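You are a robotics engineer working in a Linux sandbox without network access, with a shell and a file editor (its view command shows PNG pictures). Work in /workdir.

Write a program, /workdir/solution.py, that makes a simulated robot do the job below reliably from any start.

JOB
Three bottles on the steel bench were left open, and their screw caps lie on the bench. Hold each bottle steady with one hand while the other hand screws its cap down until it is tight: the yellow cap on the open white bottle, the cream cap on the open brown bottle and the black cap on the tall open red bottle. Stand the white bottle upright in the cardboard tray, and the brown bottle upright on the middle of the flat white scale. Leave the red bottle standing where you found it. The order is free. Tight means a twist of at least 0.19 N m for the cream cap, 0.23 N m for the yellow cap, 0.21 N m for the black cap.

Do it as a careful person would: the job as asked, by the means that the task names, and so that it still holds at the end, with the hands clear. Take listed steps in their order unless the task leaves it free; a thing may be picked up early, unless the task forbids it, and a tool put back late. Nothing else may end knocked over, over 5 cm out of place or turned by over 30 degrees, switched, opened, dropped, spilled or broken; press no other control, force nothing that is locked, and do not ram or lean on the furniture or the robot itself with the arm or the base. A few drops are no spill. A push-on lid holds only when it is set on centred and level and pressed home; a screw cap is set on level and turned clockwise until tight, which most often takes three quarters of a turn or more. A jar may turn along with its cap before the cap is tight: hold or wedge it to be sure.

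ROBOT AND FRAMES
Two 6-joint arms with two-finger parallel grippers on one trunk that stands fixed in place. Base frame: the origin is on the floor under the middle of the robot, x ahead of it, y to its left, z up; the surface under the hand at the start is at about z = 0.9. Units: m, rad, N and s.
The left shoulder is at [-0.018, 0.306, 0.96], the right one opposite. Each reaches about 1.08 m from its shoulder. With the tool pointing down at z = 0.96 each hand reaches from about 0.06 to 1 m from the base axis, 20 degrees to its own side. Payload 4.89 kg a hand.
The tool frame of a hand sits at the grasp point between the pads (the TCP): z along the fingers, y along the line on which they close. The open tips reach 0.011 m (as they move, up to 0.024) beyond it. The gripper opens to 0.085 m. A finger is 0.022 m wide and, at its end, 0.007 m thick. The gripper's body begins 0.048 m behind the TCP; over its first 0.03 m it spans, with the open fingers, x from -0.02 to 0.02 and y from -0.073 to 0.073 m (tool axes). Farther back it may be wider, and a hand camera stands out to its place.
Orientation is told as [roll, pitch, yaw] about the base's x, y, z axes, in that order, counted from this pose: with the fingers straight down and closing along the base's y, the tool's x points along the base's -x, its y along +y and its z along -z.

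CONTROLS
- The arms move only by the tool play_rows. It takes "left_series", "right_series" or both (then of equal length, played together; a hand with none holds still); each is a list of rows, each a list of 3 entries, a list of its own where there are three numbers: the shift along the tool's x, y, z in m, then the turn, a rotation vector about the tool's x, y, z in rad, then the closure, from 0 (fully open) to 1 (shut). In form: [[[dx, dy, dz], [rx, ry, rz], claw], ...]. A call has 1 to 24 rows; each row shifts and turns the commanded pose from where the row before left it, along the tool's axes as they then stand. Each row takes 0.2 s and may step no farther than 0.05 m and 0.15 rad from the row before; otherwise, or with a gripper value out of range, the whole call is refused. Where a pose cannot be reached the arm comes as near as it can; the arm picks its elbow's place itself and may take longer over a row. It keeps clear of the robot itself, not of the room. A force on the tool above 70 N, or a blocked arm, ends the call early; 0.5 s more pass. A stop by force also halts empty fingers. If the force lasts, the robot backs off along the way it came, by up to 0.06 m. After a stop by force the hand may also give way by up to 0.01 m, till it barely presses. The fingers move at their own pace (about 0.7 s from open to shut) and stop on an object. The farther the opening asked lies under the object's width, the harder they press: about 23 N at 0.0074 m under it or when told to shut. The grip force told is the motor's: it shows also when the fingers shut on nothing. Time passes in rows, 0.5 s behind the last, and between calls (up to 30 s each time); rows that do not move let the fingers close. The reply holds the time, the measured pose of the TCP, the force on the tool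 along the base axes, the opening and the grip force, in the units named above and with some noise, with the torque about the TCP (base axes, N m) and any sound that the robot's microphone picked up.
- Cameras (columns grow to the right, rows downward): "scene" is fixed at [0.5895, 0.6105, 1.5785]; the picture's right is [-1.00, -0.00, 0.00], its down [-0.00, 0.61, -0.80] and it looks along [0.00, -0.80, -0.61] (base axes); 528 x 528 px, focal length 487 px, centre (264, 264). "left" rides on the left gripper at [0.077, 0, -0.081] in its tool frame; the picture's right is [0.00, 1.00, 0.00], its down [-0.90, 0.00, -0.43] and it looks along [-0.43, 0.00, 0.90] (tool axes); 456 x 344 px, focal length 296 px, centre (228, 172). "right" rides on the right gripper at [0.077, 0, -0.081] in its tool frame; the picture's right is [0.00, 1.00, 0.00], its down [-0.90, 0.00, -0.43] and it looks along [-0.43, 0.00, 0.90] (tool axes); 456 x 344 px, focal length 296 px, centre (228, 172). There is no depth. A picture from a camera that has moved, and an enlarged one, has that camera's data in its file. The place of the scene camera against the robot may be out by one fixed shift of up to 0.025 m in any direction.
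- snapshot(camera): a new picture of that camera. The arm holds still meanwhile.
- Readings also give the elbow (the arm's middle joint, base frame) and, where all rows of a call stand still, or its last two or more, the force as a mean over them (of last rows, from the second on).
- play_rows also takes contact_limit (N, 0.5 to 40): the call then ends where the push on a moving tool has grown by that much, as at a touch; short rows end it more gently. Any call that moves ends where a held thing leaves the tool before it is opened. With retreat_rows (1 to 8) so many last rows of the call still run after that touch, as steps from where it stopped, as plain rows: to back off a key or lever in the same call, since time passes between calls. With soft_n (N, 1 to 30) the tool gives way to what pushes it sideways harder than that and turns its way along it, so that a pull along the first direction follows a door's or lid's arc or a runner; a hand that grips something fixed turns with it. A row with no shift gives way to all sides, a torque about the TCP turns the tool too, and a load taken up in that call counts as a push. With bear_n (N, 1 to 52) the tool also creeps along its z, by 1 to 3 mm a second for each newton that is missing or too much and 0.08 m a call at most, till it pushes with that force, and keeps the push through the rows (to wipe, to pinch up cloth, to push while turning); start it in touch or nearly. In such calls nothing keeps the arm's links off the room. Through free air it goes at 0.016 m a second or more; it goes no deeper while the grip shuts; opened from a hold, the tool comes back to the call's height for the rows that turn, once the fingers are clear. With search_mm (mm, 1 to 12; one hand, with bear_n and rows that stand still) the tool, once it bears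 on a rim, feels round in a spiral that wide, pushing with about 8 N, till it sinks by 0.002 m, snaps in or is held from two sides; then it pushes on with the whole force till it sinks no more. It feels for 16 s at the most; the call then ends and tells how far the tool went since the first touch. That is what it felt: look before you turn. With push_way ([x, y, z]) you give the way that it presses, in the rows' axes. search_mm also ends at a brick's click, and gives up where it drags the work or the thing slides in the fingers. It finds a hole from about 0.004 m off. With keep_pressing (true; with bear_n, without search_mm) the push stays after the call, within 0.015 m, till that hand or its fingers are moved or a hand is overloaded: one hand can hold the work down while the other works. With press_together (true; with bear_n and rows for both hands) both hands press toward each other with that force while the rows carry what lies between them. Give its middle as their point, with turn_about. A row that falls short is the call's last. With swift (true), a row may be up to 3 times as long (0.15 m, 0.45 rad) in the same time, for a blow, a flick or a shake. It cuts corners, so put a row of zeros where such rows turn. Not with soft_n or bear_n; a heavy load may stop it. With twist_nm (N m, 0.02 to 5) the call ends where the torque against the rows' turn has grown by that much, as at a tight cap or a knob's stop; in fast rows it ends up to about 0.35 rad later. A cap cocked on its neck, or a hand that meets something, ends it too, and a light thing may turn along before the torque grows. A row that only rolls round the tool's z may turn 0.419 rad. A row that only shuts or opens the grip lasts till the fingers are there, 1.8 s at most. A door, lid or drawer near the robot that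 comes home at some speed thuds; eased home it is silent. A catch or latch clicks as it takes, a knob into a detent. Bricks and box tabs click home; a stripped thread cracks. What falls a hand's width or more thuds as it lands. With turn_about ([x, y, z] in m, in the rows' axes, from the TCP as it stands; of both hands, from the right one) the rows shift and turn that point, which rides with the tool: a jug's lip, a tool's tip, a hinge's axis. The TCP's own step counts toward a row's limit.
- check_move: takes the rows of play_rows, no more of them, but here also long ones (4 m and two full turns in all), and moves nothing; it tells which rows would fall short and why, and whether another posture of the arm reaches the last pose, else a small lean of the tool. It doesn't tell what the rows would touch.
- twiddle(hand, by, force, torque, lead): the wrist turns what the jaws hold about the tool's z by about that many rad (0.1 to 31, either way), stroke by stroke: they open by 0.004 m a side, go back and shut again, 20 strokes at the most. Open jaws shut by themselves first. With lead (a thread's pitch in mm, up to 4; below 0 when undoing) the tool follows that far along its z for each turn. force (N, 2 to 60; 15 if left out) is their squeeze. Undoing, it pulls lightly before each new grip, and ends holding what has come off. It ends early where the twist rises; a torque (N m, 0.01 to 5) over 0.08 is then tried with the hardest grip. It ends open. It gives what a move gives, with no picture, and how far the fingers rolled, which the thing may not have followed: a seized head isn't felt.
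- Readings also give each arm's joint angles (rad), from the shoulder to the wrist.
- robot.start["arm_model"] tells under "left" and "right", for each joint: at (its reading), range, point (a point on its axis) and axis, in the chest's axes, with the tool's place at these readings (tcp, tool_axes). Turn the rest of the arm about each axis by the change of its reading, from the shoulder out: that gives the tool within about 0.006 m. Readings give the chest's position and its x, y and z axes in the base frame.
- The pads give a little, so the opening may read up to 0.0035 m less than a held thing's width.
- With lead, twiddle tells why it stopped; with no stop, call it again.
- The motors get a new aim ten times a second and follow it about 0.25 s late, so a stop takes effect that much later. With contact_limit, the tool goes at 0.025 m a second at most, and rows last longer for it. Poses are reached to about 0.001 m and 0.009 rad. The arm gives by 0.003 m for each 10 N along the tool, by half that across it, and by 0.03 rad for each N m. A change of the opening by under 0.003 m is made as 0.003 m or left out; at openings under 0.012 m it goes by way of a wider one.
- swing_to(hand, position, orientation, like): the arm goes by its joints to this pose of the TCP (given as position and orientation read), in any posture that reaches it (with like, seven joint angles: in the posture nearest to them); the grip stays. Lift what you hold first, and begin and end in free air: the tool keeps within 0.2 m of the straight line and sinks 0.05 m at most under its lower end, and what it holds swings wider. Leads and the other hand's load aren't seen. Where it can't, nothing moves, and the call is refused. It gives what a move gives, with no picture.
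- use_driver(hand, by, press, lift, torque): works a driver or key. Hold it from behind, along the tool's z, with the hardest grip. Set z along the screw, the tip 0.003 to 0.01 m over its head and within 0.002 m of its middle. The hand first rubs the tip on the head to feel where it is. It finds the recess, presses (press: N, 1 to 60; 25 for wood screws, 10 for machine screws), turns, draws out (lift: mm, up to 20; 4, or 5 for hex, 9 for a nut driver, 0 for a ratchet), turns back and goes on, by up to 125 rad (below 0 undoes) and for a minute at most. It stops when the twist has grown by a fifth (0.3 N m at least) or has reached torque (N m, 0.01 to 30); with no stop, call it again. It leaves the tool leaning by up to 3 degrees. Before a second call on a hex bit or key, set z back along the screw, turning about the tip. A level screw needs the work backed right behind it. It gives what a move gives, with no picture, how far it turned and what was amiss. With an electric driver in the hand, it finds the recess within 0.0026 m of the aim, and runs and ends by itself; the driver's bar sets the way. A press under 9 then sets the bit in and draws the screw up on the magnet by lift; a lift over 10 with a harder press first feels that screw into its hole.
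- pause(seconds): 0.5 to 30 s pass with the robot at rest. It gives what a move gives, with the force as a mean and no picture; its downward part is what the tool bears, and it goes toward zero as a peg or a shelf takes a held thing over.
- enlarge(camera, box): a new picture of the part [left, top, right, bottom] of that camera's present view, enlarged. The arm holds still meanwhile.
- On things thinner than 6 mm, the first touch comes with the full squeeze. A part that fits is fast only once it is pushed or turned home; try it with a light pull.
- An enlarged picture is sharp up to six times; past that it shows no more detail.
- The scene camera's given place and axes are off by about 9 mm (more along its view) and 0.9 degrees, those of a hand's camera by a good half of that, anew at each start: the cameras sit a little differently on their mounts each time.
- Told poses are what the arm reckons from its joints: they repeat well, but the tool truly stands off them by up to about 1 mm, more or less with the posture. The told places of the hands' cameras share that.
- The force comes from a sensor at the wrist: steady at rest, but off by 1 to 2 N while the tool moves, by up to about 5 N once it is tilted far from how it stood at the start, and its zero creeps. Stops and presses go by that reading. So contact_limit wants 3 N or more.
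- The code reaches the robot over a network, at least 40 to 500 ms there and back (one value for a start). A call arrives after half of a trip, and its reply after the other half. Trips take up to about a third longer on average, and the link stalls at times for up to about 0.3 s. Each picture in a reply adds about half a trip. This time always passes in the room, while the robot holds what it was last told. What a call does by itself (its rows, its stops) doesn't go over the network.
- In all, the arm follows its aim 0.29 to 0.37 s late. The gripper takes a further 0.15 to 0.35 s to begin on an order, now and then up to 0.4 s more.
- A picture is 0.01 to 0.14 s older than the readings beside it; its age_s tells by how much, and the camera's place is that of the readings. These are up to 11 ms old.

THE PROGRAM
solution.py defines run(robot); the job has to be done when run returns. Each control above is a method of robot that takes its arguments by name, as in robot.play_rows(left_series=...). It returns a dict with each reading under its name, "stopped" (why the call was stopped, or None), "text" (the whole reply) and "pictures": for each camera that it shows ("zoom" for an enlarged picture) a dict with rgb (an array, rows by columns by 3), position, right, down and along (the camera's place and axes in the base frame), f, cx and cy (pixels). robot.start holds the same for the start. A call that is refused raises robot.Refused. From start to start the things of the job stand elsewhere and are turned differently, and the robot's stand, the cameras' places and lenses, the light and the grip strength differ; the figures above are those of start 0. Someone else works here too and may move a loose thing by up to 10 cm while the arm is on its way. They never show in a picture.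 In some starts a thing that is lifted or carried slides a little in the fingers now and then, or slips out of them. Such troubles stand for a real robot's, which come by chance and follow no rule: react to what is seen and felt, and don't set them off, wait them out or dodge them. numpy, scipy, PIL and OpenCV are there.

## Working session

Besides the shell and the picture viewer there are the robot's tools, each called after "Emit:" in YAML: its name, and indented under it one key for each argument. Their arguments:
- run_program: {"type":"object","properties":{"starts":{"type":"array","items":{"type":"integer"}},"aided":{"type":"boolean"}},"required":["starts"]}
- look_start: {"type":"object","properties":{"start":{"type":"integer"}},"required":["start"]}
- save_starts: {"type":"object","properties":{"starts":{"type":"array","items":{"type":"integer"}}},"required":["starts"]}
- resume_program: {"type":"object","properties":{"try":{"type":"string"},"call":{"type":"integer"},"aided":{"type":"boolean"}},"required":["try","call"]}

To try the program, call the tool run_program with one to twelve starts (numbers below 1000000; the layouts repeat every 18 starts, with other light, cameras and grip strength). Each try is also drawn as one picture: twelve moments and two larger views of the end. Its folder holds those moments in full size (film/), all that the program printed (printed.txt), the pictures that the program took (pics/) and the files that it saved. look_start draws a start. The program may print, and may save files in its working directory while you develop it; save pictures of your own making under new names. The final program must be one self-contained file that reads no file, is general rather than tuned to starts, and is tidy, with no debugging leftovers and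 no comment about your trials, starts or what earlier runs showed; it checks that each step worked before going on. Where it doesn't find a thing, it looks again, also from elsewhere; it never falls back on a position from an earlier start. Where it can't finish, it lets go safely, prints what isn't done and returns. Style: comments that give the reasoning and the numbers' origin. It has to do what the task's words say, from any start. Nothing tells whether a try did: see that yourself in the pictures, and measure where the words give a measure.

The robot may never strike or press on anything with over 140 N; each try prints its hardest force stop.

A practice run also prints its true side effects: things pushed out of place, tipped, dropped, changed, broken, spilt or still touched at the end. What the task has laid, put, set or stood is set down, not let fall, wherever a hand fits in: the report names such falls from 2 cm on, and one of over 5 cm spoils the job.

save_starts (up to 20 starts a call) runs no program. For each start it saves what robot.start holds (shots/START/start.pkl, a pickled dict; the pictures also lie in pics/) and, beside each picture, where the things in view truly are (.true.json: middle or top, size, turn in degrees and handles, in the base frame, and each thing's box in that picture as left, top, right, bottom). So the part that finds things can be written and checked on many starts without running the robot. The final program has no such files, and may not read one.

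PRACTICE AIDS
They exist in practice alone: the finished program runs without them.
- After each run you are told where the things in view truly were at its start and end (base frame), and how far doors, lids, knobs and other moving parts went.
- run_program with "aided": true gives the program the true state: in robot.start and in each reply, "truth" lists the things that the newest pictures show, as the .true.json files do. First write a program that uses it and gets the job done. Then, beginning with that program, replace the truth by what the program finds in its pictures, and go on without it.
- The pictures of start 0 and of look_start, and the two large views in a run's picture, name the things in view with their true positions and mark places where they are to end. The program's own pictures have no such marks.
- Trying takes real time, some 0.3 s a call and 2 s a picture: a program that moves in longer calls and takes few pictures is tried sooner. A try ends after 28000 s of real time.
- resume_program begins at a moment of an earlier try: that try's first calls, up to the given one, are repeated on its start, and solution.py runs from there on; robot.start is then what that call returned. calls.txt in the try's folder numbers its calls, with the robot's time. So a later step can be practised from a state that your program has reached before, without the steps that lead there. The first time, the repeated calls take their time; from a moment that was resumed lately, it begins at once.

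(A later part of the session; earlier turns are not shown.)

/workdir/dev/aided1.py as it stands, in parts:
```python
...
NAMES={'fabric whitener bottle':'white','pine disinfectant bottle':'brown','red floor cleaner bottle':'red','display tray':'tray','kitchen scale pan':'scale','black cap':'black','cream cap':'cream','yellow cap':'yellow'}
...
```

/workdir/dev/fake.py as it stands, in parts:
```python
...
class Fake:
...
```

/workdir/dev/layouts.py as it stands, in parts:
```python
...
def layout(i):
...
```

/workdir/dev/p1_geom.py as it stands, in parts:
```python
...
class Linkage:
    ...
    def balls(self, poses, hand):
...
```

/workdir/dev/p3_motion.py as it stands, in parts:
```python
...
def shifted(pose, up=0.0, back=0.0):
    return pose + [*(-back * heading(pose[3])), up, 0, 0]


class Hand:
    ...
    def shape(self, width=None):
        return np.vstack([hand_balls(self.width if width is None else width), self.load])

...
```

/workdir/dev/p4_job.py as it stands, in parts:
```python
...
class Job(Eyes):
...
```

Emit:
run_program:
  starts: [0,1,2,3,4,6]
  aided: true

```text
start 0: the program ran to its end; ended at 415 s after 204 calls; force stops 0; side effects: none; picture: runs/010_start0/film.png
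truly, at the start (base frame, m): fabric whitener bottle middle [0.675, 0.013, 0.998], turned 55.0 degrees; pine disinfectant bottle middle [0.687, -0.186, 0.992], turned -127.0 degrees; red floor cleaner bottle middle [0.693, -0.373, 1.033], turned -14.0 degrees; display tray top [0.896, 0.031, 0.904], turned 139.0 degrees; kitchen scale pan top [0.895, -0.26, 0.918], turned -90.0 degrees; black cap middle [0.53, -0.33, 0.914], turned -90.0 degrees; cream cap middle [0.55, -0.13, 0.909], turned -90.0 degrees; yellow cap middle [0.55, 0.09, 0.911], turned -90.0 degrees
truly, at the end (base frame, m): fabric whitener bottle middle [0.897, 0.03, 1.002], turned 51.0 degrees; pine disinfectant bottle middle [0.895, -0.259, 1.01], turned -133.0 degrees; red floor cleaner bottle middle [0.693, -0.372, 1.033], turned -14.0 degrees; display tray top [0.896, 0.031, 0.904], turned 139.0 degrees; kitchen scale pan top [0.895, -0.26, 0.918], turned -90.0 degrees; black cap middle [0.693, -0.372, 1.156], turned -25.0 degrees; cream cap middle [0.895, -0.259, 1.097], turned -9.0 degrees; yellow cap middle [0.897, 0.03, 1.094], turned -38.0 degrees
truly, parts that move: kitchen scale tare button slides from 0 (shut) to 2 (open) mm: -0 at the start, -0 to -0 on the way, -0 at the end; price checker switch turns from 8 (shut) to -8 (open) degrees: -8 at the start, -8 to -8 on the way, -8 at the end; printer power switch turns from 8 (shut) to -8 (open) degrees: 8 at the start, 8 to 8 on the way, 8 at the end
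3
touch brown True [0.3, -0.6, -11.3, 1.381, -2.0] [0.2, 0.1, 1.1]
stroke 4.804 -2.9 0.04 [1.2, -0.1, 4.0] None
stroke 7.494 -6.1 -0.14 [1.8, 0.2, 2.1] stopped in row 14 (right hand): the torque grew by the amount asked; t
twists [0.14, 0.16, 0.22, 0.29, 0.2, 0.29, 0.35] 7.844 -6.3
carry plans brown [(np.float64(1.11), 'right', np.float64(0.96), np.float64(0.032)), (2.26, 'right', np.float64(0.61), np.float64(0.032)), (2.26, 'right', np.float64(0.35), np.float64(0.032)), (np.float64(2.9), 'left', np.float64(1.1), np.float64(0.032))]
ODD check_move None ['None'] {'every row is in reach': ''}
ODD check_move None ['None'] {'every row is in reach': ''}
carried brown -5.4 0.068 None
  held brown rel [1.0, -1.9, -19.3] tilt 0 w 0.068
TRUTH MOVED cream [0.686, -0.184, -0.035, 0.202] [0.791, -0.222, -0.105, 0.202] 1 hands [0.378, 0.419, 1.301, -0.002, 0.002] [0.79, -0.22, 1.044, -1.127, 0.956]
carried brown -4.8 0.068 None
  held brown rel [1.0, -1.0, -19.1] tilt 1 w 0.068
TRUTH MOVED cream [0.791, -0.222, -0.105, 0.202] [0.895, -0.259, -0.157, 0.202] 0 hands [0.379, 0.419, 1.301, -0.002, 0.002] [0.894, -0.257, 1.044, -1.189, 0.962]
carried brown -5.0 0.068 None
  held brown rel [0.9, -2.1, -18.7] tilt 0 w 0.068
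ODD check_move None ['None'] {'every row is in reach': ''}
down brown True [0.213, -0.486, -0.3, 1.689, 2.069] -2.4
ODD check_move None ['None'] {'every row is in reach': ''}
ODD check_move None ['None'] {'every row is in reach': ''}
ODD check_move None ['None'] {'every row is in reach': ''}
  held black rel [-0.1, 0.2, -14.5] tilt 0 w 0.037
ODD check_move None ['None'] {'every row is in reach': ''}
  held black rel [0.3, 0.3, -14.6] tilt 0 w 0.037
hold red left 0.058 22.9 22.9 [0.668, -0.367, 1.035, -0.251, 1.143]
  held black rel [0.0, 0.8, -14.2] tilt 0 w 0.037
touch red True [-0.3, -0.9, -18.8, 0.636, -0.0] [1.6, 0.2, 0.5]
stroke 4.799 -3.1 0.04 [0.8, -0.3, 5.0] None
stroke 7.464 -6.2 -0.12 [0.5, -0.6, 1.5] stopped in row 14 (right hand): the torque grew by the amount asked; t
twists [0.15, 0.16, 0.2, 0.25, 0.29, 0.31] 7.764 -6.4
ODD check_move None ['None'] {'every row is in reach': ''}
ODD check_move None ['None'] {'every row is in reach': ''}
ODD check_move None ['None'] {'every row is in reach': ''}
ODD check_move None ['None'] {'every row is in reach': ''}
survey {'white': [0.897, 0.03, 0.89, 0.004], 'brown': [0.895, -0.259, -2.321, 0.018], 'red': [0.693, -0.372, -0.244, 0.0], 'tray': [0.896, 0.031, 2.426, 0.0], 'scale': [0.895, -0.26, 0.0, 0.0]}

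start 1: the program crashed; ended at 139 s after 83 calls; force stops 0; side effects: none; picture: runs/010_start1/film.png
truly, at the start (base frame, m): fabric whitener bottle middle [0.679, 0.187, 0.998], turned 105.0 degrees; pine disinfectant bottle middle [0.722, -0.13, 0.992], turned -90.0 degrees; red floor cleaner bottle middle [0.694, -0.332, 1.033], turned 140.0 degrees; display tray top [0.88, 0.046, 0.904], turned -116.0 degrees; kitchen scale pan top [0.96, -0.26, 0.918], turned -90.0 degrees; yellow cap middle [0.55, 0.09, 0.911], turned -90.0 degrees
truly, at the end (base frame, m): fabric whitener bottle middle [0.881, 0.045, 1.002], turned 108.0 degrees; pine disinfectant bottle middle [0.722, -0.13, 0.992], turned -90.0 degrees; red floor cleaner bottle middle [0.694, -0.332, 1.033], turned 140.0 degrees; display tray top [0.88, 0.046, 0.904], turned -116.0 degrees; kitchen scale pan top [0.96, -0.26, 0.918], turned -90.0 degrees; yellow cap middle [0.881, 0.045, 1.094], turned -17.0 degrees; cardboard display tray middle [0.88, 0.046, 0.927], turned -116.0 degrees; sponge middle [0.775, 0.38, 0.916]; kitchen scale middle [0.942, -0.26, 0.909], turned -90.0 degrees; cream cap middle [0.55, -0.13, 0.909], turned -90.0 degrees; kitchen scale tare button middle [0.856, -0.315, 0.919], slid to -0.0 (shut 0.0, open 0.002)
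truly, parts that move: kitchen scale tare button slides from 0 (shut) to 2 (open) mm: -0 at the start, -0 to -0 on the way, -0 at the end
ow is in reach': ''}
down white True [0.911, -1.393, -0.6, 1.347, 1.077] -3.0
ODD play_rows 137.1 ['stopped in row 4 (left hand): the arm was blocked (forearm on something outside); the commanded pose is now the measured one'] {'hardest press of base, trunk or arm so far': '70 N', 'stops so far': 1}
setback: the left hand fell short (stopped in row 4 (left hand): the arm was blocked (forearm on something outside); the commanded pose is now the measured one)
ODD play_rows 138.2 ['None'] {'hardest press of base, trunk or arm so far': '70 N', 'stops so far': 1}
ODD play_rows 139.2 ['stopped in row 3 (left hand): the arm was blocked (forearm on something outside); the commanded pose is now the measured one'] {'hardest press of base, trunk or arm so far': '70 N', 'stops so far': 2}
Traceback (most recent call last):
  File "solution.py", line 836, in work
    self.carry(name, None)
    ~~~~~~~~~~^^^^^^^^^^^^
  File "solution.py", line 804, in carry
    self.let_go(hand)
    ~~~~~~~~~~~^^^^^^
  File "solution.py", line 543, in let_go
    self.move(hand, shifted(hand.pose, up=0.01, back=0.075), step=0.02)
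    ~~~~~~~~~^^^^^^^^^^^^^^^^^^^^^^^^^^^^^^^^^^^^^^^^^^^^^^^^^^^^^^^^^^
  File "solution.py", line 251, in move
    raise Setback(f"the {hand.name} hand fell short ({stopped})")
<run_path>.Setback: the left hand fell short (stopped in row 4 (left hand): the arm was blocked (forearm on something outside); the commanded pose is now the measured one)

During handling of the above exception, another exception occurred:

Traceback (most recent call last):
  File "solution.py", line 851, in run
    Job(robot).work()
    ~~~~~~~~~~~~~~~^^
  File "solution.py", line 843, in work
    self.recover()
    ~~~~~~~~~~~~^^
  File "solution.py", line 820, in recover
    self.let_go(hand)
    ~~~~~~~~~~~^^^^^^
  File "solution.py", line 543, in let_go
    self.move(hand, shifted(hand.pose, up=0.01, back=0.075), step=0.02)
    ~~~~~~~~~^^^^^^^^^^^^^^^^^^^^^^^^^^^^^^^^^^^^^^^^^^^^^^^^^^^^^^^^^^
  File "solution.py", line 251, in move
    raise Setback(f"the {hand.name} hand fell short ({stopped})")
<run_path>.Setback: the left hand fell short (stopped in row 3 (left hand): the arm was blocked (forearm on something outside); the commanded pose is now the measured one)

start 2: the program ran to its end; ended at 389 s after 227 calls; force stops 0; side effects: none; picture: runs/010_start2/film.png
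truly, at the start (base frame, m): fabric whitener bottle middle [0.629, 0.095, 0.998], turned -157.0 degrees; pine disinfectant bottle middle [0.677, -0.11, 0.992], turned 108.0 degrees; red floor cleaner bottle middle [0.596, -0.33, 1.033], turned 0.0 degrees; display tray top [0.889, 0.045, 0.904], turned 75.0 degrees; kitchen scale pan top [0.834, -0.26, 0.918], turned -90.0 degrees; cream cap middle [0.5, -0.13, 0.909], turned -90.0 degrees; black cap middle [0.48, -0.33, 0.914], turned -90.0 degrees; yellow cap middle [0.5, 0.09, 0.911], turned -90.0 degrees
truly, at the end (base frame, m): fabric whitener bottle middle [0.89, 0.046, 1.002], turned -154.0 degrees; pine disinfectant bottle middle [0.834, -0.26, 1.01], turned 105.0 degrees; red floor cleaner bottle middle [0.596, -0.33, 1.033], turned 0.0 degrees; display tray top [0.889, 0.045, 0.904], turned 75.0 degrees; kitchen scale pan top [0.834, -0.26, 0.918], turned -90.0 degrees; black cap middle [0.596, -0.33, 1.156], turned -21.0 degrees; cream cap middle [0.834, -0.26, 1.097], turned -5.0 degrees; yellow cap middle [0.89, 0.046, 1.094], turned -25.0 degrees; kitchen scale tare button middle [0.73, -0.315, 0.919], slid to -0.0 (shut 0.0, open 0.002)
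truly, parts that move: kitchen scale tare button slides from 0 (shut) to 2 (open) mm: -0 at the start, -0 to -0 on the way, -0 at the end; price checker switch turns from 8 (shut) to -8 (open) degrees: -8 at the start, -8 to -8 on the way, -8 at the end
-5.5 -0.14 [-0.2, 0.1, 1.4] stopped in row 15 (right hand): the torque grew by the amount asked; t
twists [0.12, 0.07, 0.17, 0.2, 0.23, 0.25, 0.27, 0.13, 0.16, 0.27, 0.66] 8.053 -5.2
carry plans brown [(0.76, 'left', np.float64(0.96), np.float64(0.032)), (np.float64(0.79), 'left', np.float64(1.1), np.float64(0.032)), (2.26, 'right', np.float64(0.61), np.float64(0.032)), (np.float64(2.26), 'right', np.float64(0.35), np.float64(0.032))]
ODD check_move None ['None'] {'every row is in reach': ''}
ODD check_move None ['None'] {'every row is in reach': ''}
carried brown -4.1 0.068 None
  held brown rel [1.8, -2.8, -20.4] tilt 0 w 0.068
TRUTH MOVED cream [0.678, -0.11, -0.035, 0.201] [0.755, -0.186, -0.052, 0.2] 0 hands [0.754, -0.182, 1.043, -1.092, 0.962] [0.381, -0.421, 1.298, 0.005, 0.002]
carried brown -3.8 0.068 None
  held brown rel [1.9, -3.7, -19.8] tilt 0 w 0.068
TRUTH MOVED cream [0.755, -0.186, -0.052, 0.2] [0.834, -0.261, -0.07, 0.202] 0 hands [0.832, -0.258, 1.045, -1.108, 0.96] [0.382, -0.421, 1.298, 0.005, 0.002]
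carried brown -3.4 0.068 None
  held brown rel [1.7, -3.3, -19.8] tilt 0 w 0.068
ODD check_move None ['None'] {'every row is in reach': ''}
down brown True [-0.277, 0.208, 0.6, -4.246, 0.074] -1.2
ODD check_move None ['None'] {'every row is in reach': ''}
ODD check_move None ['None'] {'every row is in reach': ''}
ODD check_move None ['None'] {'every row is in reach': ''}
ODD check_move None ['None'] {'every row is in reach': ''}
ODD check_move None ['None'] {'every row is in reach': ''}
  held black rel [0.9, 0.1, -13.5] tilt 1 w 0.037
ODD check_move None ['None'] {'every row is in reach': ''}
  held black rel [0.8, 0.2, -13.0] tilt 1 w 0.037
hold red left 0.057 30.8 30.4 [0.565, -0.33, 1.036, -0.004, 0.998]
  held black rel [0.1, 0.1, -13.2] tilt 1 w 0.037
touch red True [0.3, 0.9, -19.7, 1.809, 2.0] [-1.8, -0.6, 2.1]
stroke 4.799 -2.9 0.03 [-0.6, -0.2, 5.4] None
stroke 7.518 -6.2 -0.19 [-0.2, 0.4, 1.6] stopped in row 16 (right hand): the torque grew by the amount asked; t
twists [0.17, 0.2, 0.27, 0.3, 0.33] 7.768 -6.4
ODD check_move None ['None'] {'every row is in reach': ''}
ODD check_move None ['None'] {'every row is in reach': ''}
ODD check_move None ['None'] {'every row is in reach': ''}
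ODD check_move None ['None'] {'every row is in reach': ''}
survey {'white': [0.89, 0.046, -2.688, 0.004], 'brown': [0.834, -0.26, 1.833, 0.018], 'red': [0.596, -0.33, 0.0, 0.0], 'tray': [0.889, 0.045, 1.309, 0.0], 'scale': [0.834, -0.26, 0.0, 0.0]}

start 3: the program ran to its end; ended at 417 s after 206 calls; force stops 0; side effects: none; picture: runs/010_start3/film.png
truly, at the start (base frame, m): fabric whitener bottle middle [0.703, 0.061, 0.998], turned 10.0 degrees; pine disinfectant bottle middle [0.666, -0.048, 0.992], turned 67.0 degrees; red floor cleaner bottle middle [0.627, -0.193, 1.033], turned 37.0 degrees; display tray top [0.917, 0.196, 0.904], turned 132.0 degrees; kitchen scale pan top [0.913, -0.16, 0.918], turned -90.0 degrees; black cap middle [0.48, -0.23, 0.914], turned -90.0 degrees; cream cap middle [0.5, -0.03, 0.909], turned -90.0 degrees; yellow cap middle [0.5, 0.19, 0.911], turned -90.0 degrees
truly, at the end (base frame, m): fabric whitener bottle middle [0.916, 0.196, 1.002], turned 13.0 degrees; pine disinfectant bottle middle [0.913, -0.161, 1.01], turned 68.0 degrees; red floor cleaner bottle middle [0.627, -0.192, 1.033], turned 37.0 degrees; display tray top [0.917, 0.196, 0.904], turned 132.0 degrees; black cap middle [0.627, -0.192, 1.156], turned -5.0 degrees; cream cap middle [0.913, -0.161, 1.097], turned 13.0 degrees; yellow cap middle [0.916, 0.196, 1.094], turned -26.0 degrees
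truly, parts that move: kitchen scale tare button slides from 0 (shut) to 2 (open) mm: -0 at the start, -0 to -0 on the way, -0 at the end; price checker switch turns from 8 (shut) to -8 (open) degrees: -8 at the start, -8 to -8 on the way, -8 at the end
0.5, -19.0] tilt 0 w 0.03
touch brown True [-0.6, -0.3, -9.7, 3.275, 4.0] [-0.6, -0.5, 0.8]
stroke 4.8 -3.2 0.02 [0.2, -0.2, 5.3] None
stroke 7.53 -6.9 -0.18 [1.0, 0.8, 0.6] stopped in row 16 (right hand): the torque grew by the amount asked; t
twists [0.11, 0.14, 0.22, 0.28, 0.3] 7.78 -7.1
carry plans brown [(0.81, 'left', np.float64(0.96), np.float64(0.032)), (np.float64(0.82), 'left', np.float64(1.1), np.float64(0.032)), (2.31, 'right', np.float64(0.61), np.float64(0.032)), (np.float64(2.33), 'right', np.float64(0.35), np.float64(0.032))]
ODD check_move None ['None'] {'every row is in reach': ''}
ODD check_move None ['None'] {'every row is in reach': ''}
carried brown -4.9 0.068 None
  held brown rel [1.5, -3.5, -19.1] tilt 1 w 0.068
TRUTH MOVED cream [0.668, -0.049, 0.209, 0.201] [0.789, -0.106, 0.209, 0.202] 0 hands [0.786, -0.103, 1.044, -1.007, 0.96] [0.378, -0.418, 1.301, 0.002, -0.0]
carried brown -4.7 0.068 None
  held brown rel [2.5, -2.3, -19.3] tilt 0 w 0.068
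TRUTH MOVED cream [0.789, -0.106, 0.209, 0.202] [0.914, -0.16, 0.227, 0.202] 0 hands [0.912, -0.157, 1.045, -0.989, 0.963] [0.378, -0.418, 1.301, 0.002, -0.0]
carried brown -4.7 0.068 None
  held brown rel [1.7, -3.3, -19.6] tilt 0 w 0.068
ODD check_move None ['None'] {'every row is in reach': ''}
down brown True [-0.655, 0.291, 0.0, -3.154, 2.074] -3.0
ODD check_move None ['None'] {'every row is in reach': ''}
ODD check_move None ['None'] {'every row is in reach': ''}
ODD check_move None ['None'] {'every row is in reach': ''}
  held black rel [-0.8, 0.1, -13.8] tilt 1 w 0.037
ODD check_move None ['None'] {'every row is in reach': ''}
  held black rel [-0.4, 1.3, -13.6] tilt 1 w 0.037
hold red left 0.057 32.8 33.2 [0.601, -0.212, 1.036, 0.646, 0.991]
  held black rel [0.5, -0.4, -13.9] tilt 1 w 0.037
touch red True [-0.6, 1.0, -18.8, 5.508, 2.0] [1.2, 1.4, 0.6]
stroke 4.799 -2.7 0.01 [2.9, -2.1, 4.9] None
stroke 7.556 -6.6 -0.22 [0.9, 1.9, 0.6] stopped in row 16 (right hand): the torque grew by the amount asked; t
twists [0.2, 0.24, 0.25, 0.3, 0.28, 0.34] 7.856 -6.4
ODD check_move None ['None'] {'every row is in reach': ''}
ODD check_move None ['None'] {'every row is in reach': ''}
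ODD check_move None ['None'] {'every row is in reach': ''}
ODD check_move None ['None'] {'every row is in reach': ''}
survey {'white': [0.916, 0.196, 0.227, 0.004], 'brown': [0.913, -0.161, 1.187, 0.018], 'red': [0.627, -0.192, 0.646, 0.0], 'tray': [0.917, 0.196, 2.304, 0.0], 'scale': [0.913, -0.16, 0.0, 0.0]}

start 4: the program ran to its end; ended at 414 s after 235 calls; force stops 0; side effects: none; picture: runs/010_start4/film.png
truly, at the start (base frame, m): fabric whitener bottle middle [0.719, 0.145, 0.998], turned -110.0 degrees; pine disinfectant bottle middle [0.712, -0.037, 0.992], turned -77.0 degrees; red floor cleaner bottle middle [0.723, -0.257, 1.033], turned 15.0 degrees; display tray top [0.943, 0.11, 0.904], turned -154.0 degrees; kitchen scale pan top [0.928, -0.161, 0.918], turned -90.0 degrees; black cap middle [0.53, -0.28, 0.914], turned -90.0 degrees; yellow cap middle [0.55, 0.14, 0.911], turned -90.0 degrees; cream cap middle [0.55, -0.08, 0.909], turned -90.0 degrees
truly, at the end (base frame, m): fabric whitener bottle middle [0.943, 0.11, 1.002], turned -97.0 degrees; pine disinfectant bottle middle [0.928, -0.16, 1.01], turned -75.0 degrees; red floor cleaner bottle middle [0.724, -0.257, 1.033], turned 15.0 degrees; display tray top [0.943, 0.11, 0.904], turned -154.0 degrees; black cap middle [0.724, -0.257, 1.156], turned -20.0 degrees; cream cap middle [0.928, -0.16, 1.097], turned 6.0 degrees
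truly, parts that move: kitchen scale tare button slides from 0 (shut) to 2 (open) mm: -0 at the start, -0 to -0 on the way, -0 at the end
, -17.6] tilt 1 w 0.03
touch brown True [-0.2, 0.1, -10.2, -2.976, 0.0] [0.5, -0.1, 0.5]
stroke 4.797 -3.0 0.03 [0.3, -0.3, 5.7] None
stroke 7.481 -6.8 -0.17 [0.5, 0.0, 1.0] stopped in row 15 (right hand): the torque grew by the amount asked; t
twists [0.15, 0.18, 0.22, 0.27, 0.27, 0.31] 7.781 -6.7
carry plans brown [(np.float64(0.79), 'left', np.float64(0.96), np.float64(0.032)), (np.float64(0.83), 'left', np.float64(1.1), np.float64(0.032)), (2.29, 'right', np.float64(0.61), np.float64(0.032)), (np.float64(2.93), 'right', np.float64(0.35), np.float64(0.032))]
ODD check_move None ['None'] {'every row is in reach': ''}
ODD check_move None ['None'] {'every row is in reach': ''}
carried brown -4.3 0.068 None
  held brown rel [1.7, -2.5, -19.6] tilt 0 w 0.068
TRUTH MOVED cream [0.712, -0.037, 0.105, 0.201] [0.821, -0.1, 0.087, 0.2] 1 hands [0.818, -0.098, 1.044, -0.806, 0.954] [0.38, -0.421, 1.298, -0.003, 0.005]
carried brown -3.9 0.068 None
  held brown rel [2.1, -2.1, -20.5] tilt 1 w 0.068
TRUTH MOVED cream [0.821, -0.1, 0.087, 0.2] [0.926, -0.16, 0.105, 0.198] 1 hands [0.926, -0.159, 1.045, -0.809, 0.963] [0.38, -0.421, 1.298, -0.003, 0.005]
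carried brown -4.4 0.068 None
  held brown rel [1.5, -1.1, -23.7] tilt 1 w 0.068
ODD check_move None ['None'] {'every row is in reach': ''}
down brown True [0.368, 0.227, 4.1, 1.116, -8.923] -2.5
ODD check_move None ['None'] {'every row is in reach': ''}
ODD check_move None ['None'] {'every row is in reach': ''}
ODD check_move None ['None'] {'every row is in reach': ''}
  held black rel [0.3, 0.0, -14.8] tilt 1 w 0.037
ODD check_move None ['None'] {'every row is in reach': ''}
  held black rel [-0.2, 0.0, -14.2] tilt 1 w 0.037
hold red left 0.057 38.0 38.9 [0.693, -0.265, 1.035, 0.262, 0.999]
  held black rel [-0.2, -0.4, -13.5] tilt 0 w 0.036
touch red True [0.5, -0.1, -19.8, 3.299, 2.0] [0.5, 0.2, 0.6]
stroke 4.795 -2.9 0.05 [0.0, -0.8, 5.7] None
stroke 7.535 -6.9 -0.21 [-0.3, 0.5, 0.4] stopped in row 16 (right hand): the torque grew by the amount asked; t
twists [0.21, 0.27, 0.31] 7.685 -6.9
ODD check_move None ['None'] {'every row is in reach': ''}
ODD check_move None ['None'] {'every row is in reach': ''}
ODD check_move None ['None'] {'every row is in reach': ''}
ODD check_move None ['None'] {'every row is in reach': ''}
survey {'white': [0.943, 0.11, -1.693, 0.004], 'brown': [0.928, -0.16, -1.309, 0.018], 'red': [0.724, -0.257, 0.262, 0.0], 'tray': [0.943, 0.11, -2.688, 0.0], 'scale': [0.928, -0.161, 0.0, 0.0]}

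start 6: the program ran to its end; ended at 358 s after 206 calls; force stops 0; side effects: none; picture: runs/010_start6/film.png
truly, at the start (base frame, m): fabric whitener bottle middle [0.638, 0.301, 0.998], turned -85.0 degrees; pine disinfectant bottle middle [0.638, 0.055, 0.992], turned -71.0 degrees; red floor cleaner bottle middle [0.625, -0.212, 1.033], turned 101.0 degrees; display tray top [0.836, 0.174, 0.904], turned -2.0 degrees; kitchen scale pan top [0.825, -0.11, 0.918], turned -90.0 degrees; black cap middle [0.48, -0.18, 0.914], turned -90.0 degrees; yellow cap middle [0.5, 0.24, 0.911], turned -90.0 degrees; cream cap middle [0.5, 0.02, 0.909], turned -90.0 degrees
truly, at the end (base frame, m): fabric whitener bottle middle [0.834, 0.174, 1.002], turned -84.0 degrees; pine disinfectant bottle middle [0.825, -0.11, 1.01], turned -67.0 degrees; red floor cleaner bottle middle [0.625, -0.212, 1.033], turned 101.0 degrees; display tray top [0.836, 0.174, 0.904], turned -2.0 degrees; kitchen scale pan top [0.825, -0.11, 0.918], turned -90.0 degrees; black cap middle [0.625, -0.212, 1.156], turned -8.0 degrees; cream cap middle [0.825, -0.11, 1.097], turned -28.0 degrees; yellow cap middle [0.834, 0.174, 1.094], turned -14.0 degrees; kitchen scale tare button middle [0.721, -0.165, 0.919], slid to -0.0 (shut 0.0, open 0.002)
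truly, parts that move: kitchen scale tare button slides from 0 (shut) to 2 (open) mm: -0 at the start, -0 to -0 on the way, -0 at the end
e 7.562 -6.3 -0.19 [0.8, -0.2, 1.0] stopped in row 16 (left hand): the torque grew by the amount asked; th
twists [0.14, 0.17, 0.27, 0.3] 7.762 -6.3
carry plans brown [(0.82, 'left', np.float64(1.1), np.float64(0.032)), (0.82, 'left', np.float64(0.96), np.float64(0.032)), (2.32, 'right', np.float64(0.35), np.float64(0.032)), (2.32, 'right', np.float64(0.61), np.float64(0.032))]
ODD check_move None ['None'] {'every row is in reach': ''}
ODD check_move None ['None'] {'every row is in reach': ''}
carried brown -4.9 0.068 None
  held brown rel [1.5, -3.1, -20.1] tilt 0 w 0.068
TRUTH MOVED cream [0.638, 0.055, -0.559, 0.2] [0.731, -0.028, -0.524, 0.2] 1 hands [0.729, -0.024, 1.044, -0.845, 1.091] [0.382, -0.42, 1.301, 0.005, -0.0]
carried brown -4.2 0.068 None
  held brown rel [1.9, -3.6, -20.7] tilt 1 w 0.068
TRUTH MOVED cream [0.731, -0.028, -0.524, 0.2] [0.824, -0.112, -0.489, 0.202] 0 hands [0.823, -0.108, 1.045, -0.81, 1.101] [0.382, -0.42, 1.301, 0.005, -0.0]
carried brown -4.3 0.068 None
  held brown rel [2.2, -3.8, -20.0] tilt 0 w 0.068
ODD check_move None ['None'] {'every row is in reach': ''}
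down brown True [0.468, 0.626, 1.0, 0.313, 1.443] -2.3
ODD check_move None ['None'] {'every row is in reach': ''}
ODD check_move None ['None'] {'every row is in reach': ''}
ODD check_move None ['None'] {'every row is in reach': ''}
ODD check_move None ['None'] {'every row is in reach': ''}
ODD check_move None ['None'] {'every row is in reach': ''}
ODD check_move None ['None'] {'every row is in reach': ''}
  held black rel [-0.8, 0.1, -12.9] tilt 0 w 0.037
ODD check_move None ['None'] {'every row is in reach': ''}
  held black rel [-0.9, 0.8, -13.6] tilt 0 w 0.037
hold red left 0.058 31.6 33.2 [0.621, -0.186, 1.034, -1.38, 1.135]
  held black rel [0.2, 0.4, -12.7] tilt 1 w 0.037
touch red True [0.2, -0.1, -19.8, 2.516, 4.0] [-0.7, 0.3, -0.3]
stroke 4.801 -2.9 0.04 [0.6, -2.0, 4.8] None
stroke 7.51 -5.4 -0.18 [0.4, 0.4, 0.4] stopped in row 16 (right hand): the torque grew by the amount asked; t
twists [0.18, 0.21, 0.23, 0.3, 0.31] 7.76 -5.6
ODD check_move None ['None'] {'every row is in reach': ''}
ODD check_move None ['None'] {'every row is in reach': ''}
ODD check_move None ['None'] {'every row is in reach': ''}
ODD check_move None ['None'] {'every row is in reach': ''}
survey {'white': [0.834, 0.174, -1.466, 0.004], 'brown': [0.825, -0.11, -1.169, 0.018], 'red': [0.625, -0.212, 1.763, 0.0], 'tray': [0.836, 0.174, -0.035, 0.0], 'scale': [0.825, -0.11, 0.0, 0.0]}
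```

View /workdir/runs/010_start1/film.png

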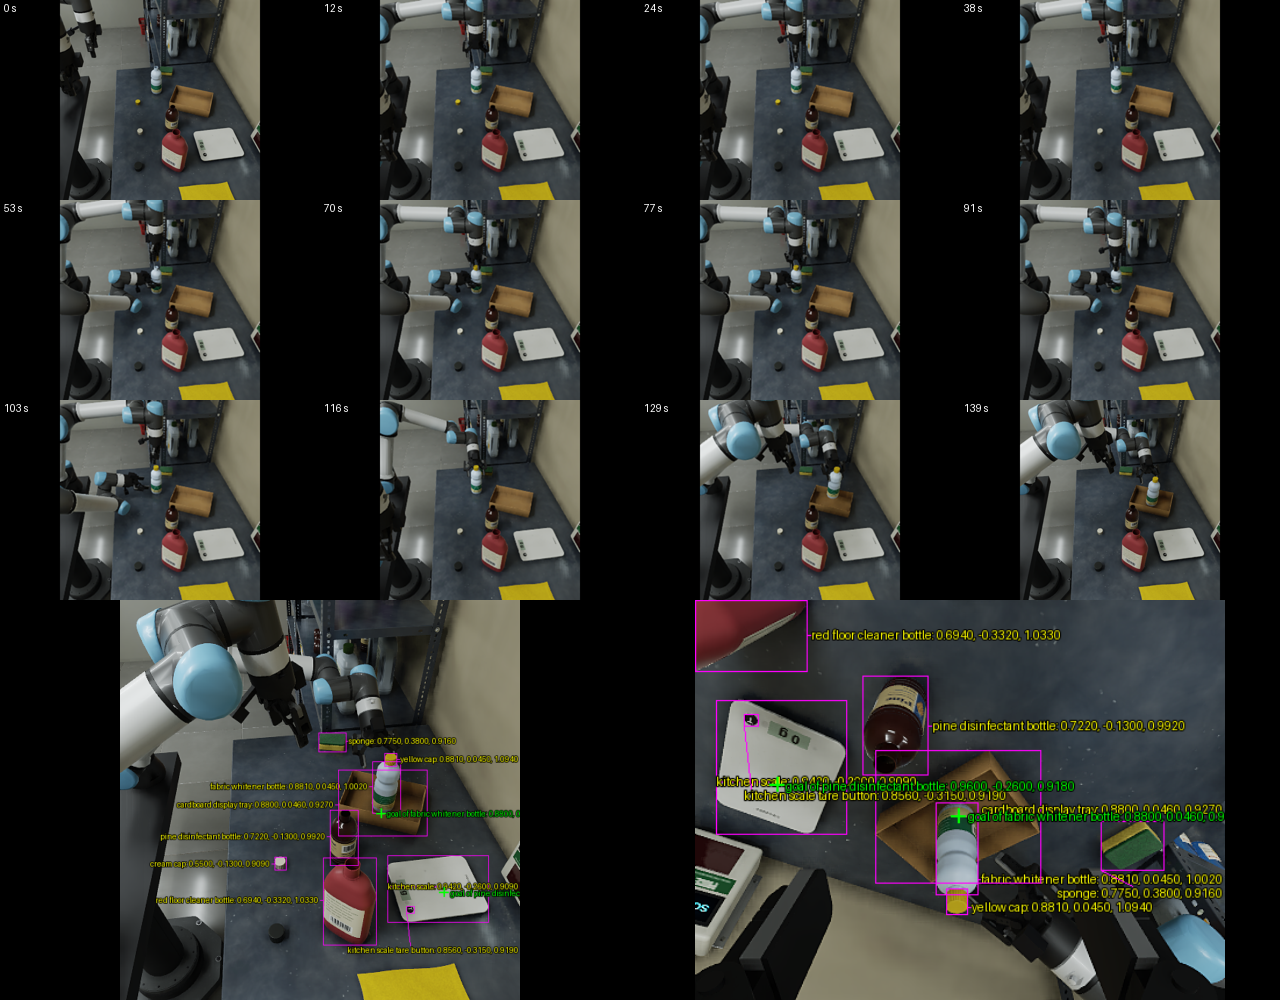

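```bash
cd /workdir && grep -v "ODD check" runs/010_start1/printed.txt | cut -c1-260 | head -30; grep -h "TRUTH MOVED\|setback\|CHECK\|ODD play\|no vantage" runs/010_start*/printed.txt | grep -v "MOVED \(cream\|yellow\) .*0\.2[0-9]*\] [01] hands" | cut -c1-250; grep -h "twists\|^hold" runs/010_start*/printed.txt | cut -c1-200
```

```text
survey {'white': [0.679, 0.187, 1.833, 0.0], 'brown': [0.722, -0.13, -1.571, 0.0], 'red': [0.694, -0.332, 2.443, 0.0], 'tray': [0.88, 0.046, -2.025, 0.0], 'scale': [0.96, -0.26, 0.0, 0.0], 'yellow': [0.55, 0.09, -1.571, 0.0], 'black': [0.53, -0.33, -1.571, 0.0
  held yellow rel [-0.2, 0.5, -15.6] tilt 0 w 0.03
  held yellow rel [0.9, 0.3, -15.8] tilt 0 w 0.03
hold white right 0.068 23.6 22.7 [0.676, 0.186, 0.99, 0.28, 1.138]
  held yellow rel [-0.1, 0.5, -16.5] tilt 0 w 0.03
touch white True [0.4, -0.4, -13.7, -3.226, -2.0] [-0.4, -0.4, 1.3]
stroke 4.801 -3.2 0.04 [0.5, -1.3, 4.4] None
stroke 7.519 -6.4 -0.18 [-0.3, -0.8, 0.9] stopped in row 16 (left hand): the torque grew by the amount asked; th
twists [0.17, 0.18, 0.17, 0.22, 0.29, 0.34] 7.819 -6.5
carry plans white [(1.9, 'left', np.float64(0.96), np.float64(0.069)), (np.float64(1.9), 'left', np.float64(1.1), np.float64(0.069)), (np.float64(1.93), 'right', np.float64(0.96), np.float64(0.069)), (3.4, 'left', np.float64(0.61), np.float64(0.069))]
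carried white -5.1 0.064 None
  held white rel [-0.3, -2.0, -39.1] tilt 0 w 0.064
TRUTH MOVED yellow [0.679, 0.188, -0.349, 0.248] [0.779, 0.118, -0.332, 0.248] 0 hands [0.779, 0.12, 1.107, -1.532, 0.965] [0.378, -0.418, 1.302, -0.005, 0.002]
carried white -4.2 0.064 None
  held white rel [0.2, -2.7, -39.4] tilt 0 w 0.064
TRUTH MOVED yellow [0.779, 0.118, -0.332, 0.248] [0.881, 0.048, -0.297, 0.248] 0 hands [0.88, 0.049, 1.107, -1.498, 0.961] [0.378, -0.418, 1.302, -0.005, 0.002]
carried white -5.0 0.064 None
  held white rel [0.9, -2.3, -39.2] tilt 0 w 0.064
down white True [0.911, -1.393, -0.6, 1.347, 1.077] -3.0
ODD play_rows 137.1 ['stopped in row 4 (left hand): the arm was blocked (forearm on something outside); the commanded pose is now the measured one'] {'hardest press of base, trunk or arm so far': '70 N', 'stops so far': 1}
setback: the left hand fell short (stopped in row 4 (left hand): the arm was blocked (forearm on something outside); the commanded pose is now the measured one)
ODD play_rows 138.2 ['None'] {'hardest press of base, trunk or arm so far': '70 N', 'stops so far': 1}
ODD play_rows 139.2 ['stopped in row 3 (left hand): the arm was blocked (forearm on something outside); the commanded pose is now the measured one'] {'hardest press of base, trunk or arm so far': '70 N', 'stops so far': 2}
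Traceback (most recent call last):
  File "solution.py", line 836, in work
    self.carry(name, None)
    ~~~~~~~~~~^^^^^^^^^^^^
  File "solution.py", line 804, in carry
    self.let_go(hand)
    ~~~~~~~~~~~^^^^^^
ODD play_rows 137.1 ['stopped in row 4 (left hand): the arm was blocked (forearm on something outside); the commanded pose is now the measured one'] {'hardest press of base, trunk or arm so far': '70 N', 'stops so far': 1}
setback: the left hand fell short (stopped in row 4 (left hand): the arm was blocked (forearm on something outside); the commanded pose is now the measured one)
ODD play_rows 138.2 ['None'] {'hardest press of base, trunk or arm so far': '70 N', 'stops so far': 1}
ODD play_rows 139.2 ['stopped in row 3 (left hand): the arm was blocked (forearm on something outside); the commanded pose is now the measured one'] {'hardest press of base, trunk or arm so far': '70 N', 'stops so far': 2}
TRUTH MOVED yellow [0.719, 0.145, -0.593, 0.179] [0.724, 0.138, -0.454, 0.181] 1 hands [0.717, 0.147, 1.105, -0.903, 0.96] [0.38, -0.419, 1.301, -0.004, -0.002]
ODD play_rows 125.2 ['stopped in row 7 (left hand): the held thing left the tool; the commanded pose is now the measured one'] {}
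setback: the white bottle has left the fingers
TRUTH MOVED cream [0.821, -0.1, 0.087, 0.2] [0.926, -0.16, 0.105, 0.198] 1 hands [0.926, -0.159, 1.045, -0.809, 0.963] [0.38, -0.421, 1.298, -0.003, 0.005]
hold white right 0.067 22.8 23.0 [0.671, 0.013, 0.99, 0.264, 1.138]
twists [0.13, 0.18, 0.2, 0.22, 0.27, 0.3, 0.37] 7.827 -6.8
hold brown left 0.067 23.2 22.7 [0.684, -0.185, 0.991, -0.263, 1.138]
twists [0.14, 0.16, 0.22, 0.29, 0.2, 0.29, 0.35] 7.844 -6.3
hold red left 0.058 22.9 22.9 [0.668, -0.367, 1.035, -0.251, 1.143]
twists [0.15, 0.16, 0.2, 0.25, 0.29, 0.31] 7.764 -6.4
hold white right 0.068 23.6 22.7 [0.676, 0.186, 0.99, 0.28, 1.138]
twists [0.17, 0.18, 0.17, 0.22, 0.29, 0.34] 7.819 -6.5
hold white right 0.066 30.6 31.0 [0.626, 0.094, 0.99, 0.216, 1.14]
twists [0.19, 0.17, 0.22, 0.25, 0.28, 0.37] 7.829 -6.9
hold brown left 0.068 31.0 30.8 [0.673, -0.11, 0.991, -0.194, 1.14]
twists [0.12, 0.07, 0.17, 0.2, 0.23, 0.25, 0.27, 0.13, 0.16, 0.27, 0.66] 8.053 -5.2
hold red left 0.057 30.8 30.4 [0.565, -0.33, 1.036, -0.004, 0.998]
twists [0.17, 0.2, 0.27, 0.3, 0.33] 7.768 -6.4
hold white right 0.068 32.7 32.3 [0.693, 0.066, 0.99, -0.4, 0.995]
twists [0.18, 0.19, 0.24, 0.29, 0.3, 0.34] 7.811 -6.7
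hold brown left 0.068 32.8 33.0 [0.662, -0.047, 0.99, -0.308, 1.138]
twists [0.11, 0.14, 0.22, 0.28, 0.3] 7.78 -7.1
hold red left 0.057 32.8 33.2 [0.601, -0.212, 1.036, 0.646, 0.991]
twists [0.2, 0.24, 0.25, 0.3, 0.28, 0.34] 7.856 -6.4
hold white right 0.068 38.7 39.4 [0.716, 0.144, 0.99, 0.207, 1.136]
twists [0.11, 0.19, 0.17, 0.21, 0.32, 0.33, 0.41] 7.876 -5.9
hold brown left 0.068 38.5 38.5 [0.709, -0.037, 0.99, -0.091, 1.143]
twists [0.15, 0.18, 0.22, 0.27, 0.27, 0.31] 7.781 -6.7
hold red left 0.057 38.0 38.9 [0.693, -0.265, 1.035, 0.262, 0.999]
twists [0.21, 0.27, 0.31] 7.685 -6.9
hold white right 0.067 32.2 32.7 [0.635, 0.3, 0.989, 0.225, 1.14]
twists [0.17, 0.23, 0.24, 0.29, 0.33] 7.754 -6.8
hold brown right 0.067 32.2 33.0 [0.635, 0.055, 0.99, -0.013, 1.134]
twists [0.14, 0.17, 0.27, 0.3] 7.762 -6.3
hold red left 0.058 31.6 33.2 [0.621, -0.186, 1.034, -1.38, 1.135]
twists [0.18, 0.21, 0.23, 0.3, 0.31] 7.76 -5.6
```

```bash
cd /workdir && grep -v "ODD check" runs/010_start4/printed.txt | cut -c1-250 | sed -n 9,32p; cat > /tmp/dbg.py <<'EOF'
import sys; sys.path.insert(0,'/workdir/dev')
from fake import *
f=Fake(1); j=S.Job(f)
h=j.hands[0]
for back in (0,0.06,0.075):
    pose=S.shifted(np.array([0.881,0.048,1.042,-1.498,0.961]),up=0.01,back=back)
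    c,r,_=h.linkage.balls(pose,h.shape())
    print(back,[(i,np.round(c[0,i],3).tolist(),r[i]) for i in range(6,20,1) if c[0,i,1]+r[i]>0.42])
import json
for i in range(18):
    L=layout(i); s={}
    for c in ['scene','left','right']:
        for th in json.load(open(f'/workdir/shots/{i}/pics/000_{c}.true.json'))['things']:
            if th['name'] not in NAMES: s[th['name']]=np.round(np.array(th.get('centre',th.get('top')))[:2]-L['yellow'][:2],3).tolist()
    print(i,L['yellow'][:2].round(2),'white',(L['white'][:2]-L['yellow'][:2]).round(2),'tray',(L['tray'][:2]-L['yellow'][:2]).round(2),{k[:14]:v for k,v in s.items() if 'scale' not in k and 'tray' not in k})
EOF
python3 /tmp/dbg.py 2>&1 | sed 's/np.float64//g'; ls runs/010_start1/film; cat dev/rect.py
```

```text
twists [0.11, 0.19, 0.17, 0.21, 0.32, 0.33, 0.41] 7.876 -5.9
carry plans white [(np.float64(1.88), 'left', np.float64(0.96), np.float64(0.069)), (np.float64(1.92), 'left', np.float64(1.1), np.float64(0.069)), (3.38, 'left', np.float64(0.61), np.float64(0.069))]
TRUTH MOVED yellow [0.719, 0.145, -0.593, 0.179] [0.724, 0.138, -0.454, 0.181] 1 hands [0.717, 0.147, 1.105, -0.903, 0.96] [0.38, -0.419, 1.301, -0.004, -0.002]
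ODD play_rows 125.2 ['stopped in row 7 (left hand): the held thing left the tool; the commanded pose is now the measured one'] {}
carried white 0.2 0.03 stopped in row 7 (left hand): the held thing left the tool; the comman
  held white rel [6.8, -7.7, -103.7] tilt 1 w 0.03
setback: the white bottle has left the fingers
survey {'white': [0.724, 0.14, -1.78, 0.0], 'brown': [0.712, -0.037, -1.344, 0.0], 'red': [0.723, -0.257, 0.262, 0.0], 'tray': [0.943, 0.11, -2.688, 0.0], 'scale': [0.928, -0.161, 0.0, 0.0], 'black': [0.53, -0.28, -1.571, 0.0], 'cream': [0.55, -0.08,
carry plans white [(np.float64(1.87), 'left', np.float64(0.96), np.float64(0.069)), (np.float64(1.92), 'left', np.float64(1.1), np.float64(0.069)), (3.37, 'left', np.float64(0.61), np.float64(0.069))]
carried white -4.4 0.065 None
  held white rel [1.8, -3.0, -38.6] tilt 0 w 0.065
TRUTH MOVED yellow [0.724, 0.139, -0.454, 0.248] [0.833, 0.124, -0.436, 0.248] 0 hands [0.831, 0.127, 1.107, -0.905, 0.962] [0.381, -0.42, 1.299, 0.003, -0.002]
carried white -5.3 0.065 None
  held white rel [1.8, -2.1, -39.2] tilt 0 w 0.065
TRUTH MOVED yellow [0.833, 0.124, -0.436, 0.248] [0.944, 0.11, -0.436, 0.247] 1 hands [0.942, 0.113, 1.106, -0.889, 0.954] [0.381, -0.42, 1.299, 0.003, -0.002]
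carried white -4.6 0.065 None
  held white rel [1.9, -2.0, -38.3] tilt 1 w 0.065
down white True [-0.516, 0.165, 0.1, 3.94, 5.069] -2.5
  held cream rel [0.3, -0.3, -18.1] tilt 1 w 0.03
  held cream rel [0.4, 0.0, -18.7] tilt 1 w 0.03
hold brown left 0.068 38.5 38.5 [0.709, -0.037, 0.99, -0.091, 1.143]
  held cream rel [0.5, 0.6, -17.6] tilt 1 w 0.03
touch brown True [-0.2, 0.1, -10.2, -2.976, 0.0] [0.5, -0.1, 0.5]
stroke 4.797 -3.0 0.03 [0.3, -0.3, 5.7] None
0 [(7, [0.387, 0.404, 1.231], (0.062)), (8, [0.436, 0.401, 1.223], (0.045)), (9, [0.484, 0.399, 1.216], (0.045)), (10, [0.533, 0.397, 1.209], (0.045)), (11, [0.581, 0.394, 1.202], (0.045)), (12, [0.63, 0.392, 1.195], (0.045)), (13, [0.678, 0.389, 1.188], (0.045)), (14, [0.726, 0.387, 1.181], (0.045)), (15, [0.775, 0.385, 1.173], (0.045)), (16, [0.776, 0.41, 1.173], (0.045))]
0.06 [(6, [0.374, 0.361, 1.248], (0.062)), (7, [0.372, 0.428, 1.248], (0.062)), (8, [0.421, 0.429, 1.24], (0.045)), (9, [0.469, 0.43, 1.232], (0.045)), (10, [0.517, 0.431, 1.224], (0.045)), (11, [0.566, 0.432, 1.216], (0.045)), (12, [0.614, 0.434, 1.208], (0.045)), (13, [0.663, 0.435, 1.2], (0.045)), (14, [0.711, 0.436, 1.192], (0.045)), (15, [0.759, 0.437, 1.184], (0.045)), (16, [0.759, 0.462, 1.184], (0.045)), (17, [0.76, 0.393, 1.184], (0.043))]
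0.075 [(6, [0.372, 0.366, 1.251], (0.062)), (7, [0.369, 0.433, 1.251], (0.062)), (8, [0.417, 0.436, 1.243], (0.045)), (9, [0.466, 0.438, 1.235], (0.045)), (10, [0.514, 0.44, 1.227], (0.045)), (11, [0.562, 0.442, 1.219], (0.045)), (12, [0.611, 0.444, 1.211], (0.045)), (13, [0.659, 0.446, 1.203], (0.045)), (14, [0.707, 0.448, 1.195], (0.045)), (15, [0.755, 0.45, 1.186], (0.045)), (16, [0.754, 0.475, 1.186], (0.045)), (17, [0.757, 0.406, 1.186], (0.043))]
0 [0.55 0.09] white [ 0.12 -0.08] tray [ 0.35 -0.06] {}
1 [0.55 0.09] white [0.13 0.1 ] tray [ 0.33 -0.04] {}
2 [0.5  0.09] white [0.13 0.01] tray [ 0.39 -0.04] {}
3 [0.5  0.19] white [ 0.2  -0.13] tray [0.42 0.01] {}
4 [0.55 0.14] white [0.17 0.  ] tray [ 0.39 -0.03] {}
5 [0.5  0.14] white [ 0.14 -0.08] tray [ 0.36 -0.04] {}
6 [0.5  0.24] white [0.14 0.06] tray [ 0.34 -0.07] {}
7 [0.5  0.14] white [ 0.19 -0.07] tray [ 0.4  -0.02] {}
8 [0.5  0.09] white [ 0.13 -0.03] tray [ 0.41 -0.04] {}
9 [0.5  0.24] white [0.14 0.09] tray [ 0.39 -0.08] {}
10 [0.55 0.24] white [ 0.14 -0.07] tray [ 0.39 -0.06] {}
11 [0.6  0.19] white [ 0.14 -0.02] tray [ 0.36 -0.09] {}
12 [0.55 0.09] white [0.15 0.07] tray [ 0.4  -0.06] {}
13 [0.6  0.19] white [ 0.13 -0.09] tray [0.34 0.01] {}
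14 [0.6  0.14] white [ 0.14 -0.09] tray [ 0.37 -0.07] {}
15 [0.55 0.09] white [ 0.13 -0.1 ] tray [ 0.41 -0.11] {}
16 [0.45 0.14] white [ 0.13 -0.07] tray [ 0.34 -0.05] {}
17 [0.45 0.24] white [ 0.14 -0.05] tray [ 0.42 -0.04] {}
00_0s.png
01_12s.png
02_24s.png
03_38s.png
04_53s.png
05_70s.png
06_77s.png
07_91s.png
08_103s.png
09_116s.png
10_129s.png
11_139s.png
import sys; sys.path.insert(0,'/workdir/dev')
from base import *; import cv2
def rect(p,O,U,V,ur,vr,s=2.5,grid=10):
    u=np.arange(ur[0],ur[1],1/s); v=np.arange(vr[1],vr[0],-1/s)
    X=np.array(O)+u[None,:,None]*1e-3*np.array(U)+v[:,None,None]*1e-3*np.array(V)
    m=project(p,X).astype(np.float32)-0.5
    im=cv2.remap(np.ascontiguousarray(p['rgb']),m[...,0],m[...,1],cv2.INTER_CUBIC)
    ov=im.copy()
    for a in range(int(np.ceil(ur[0]/grid))*grid,ur[1],grid):
        x=int((a-ur[0])*s); cv2.line(ov,(x,0),(x,im.shape[0]),(0,255,255) if a%50 else (255,0,255),1)
    for a in range(int(np.ceil(vr[0]/grid))*grid,vr[1],grid):
        y=int((vr[1]-a)*s); cv2.line(ov,(0,y),(im.shape[1],y),(0,255,255) if a%50 else (255,0,255),1)
    im=cv2.addWeighted(im,0.72,ov,0.28,0)
    for a in range(int(np.ceil(vr[0]/50))*50,vr[1],50): cv2.putText(im,str(a),(0,int((vr[1]-a)*s)),0,0.4,(255,255,0),1)
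    for a in range(int(np.ceil(ur[0]/50))*50,ur[1],50): cv2.putText(im,str(a),(int((a-ur[0])*s),10),0,0.4,(255,255,0),1)
    return im
```

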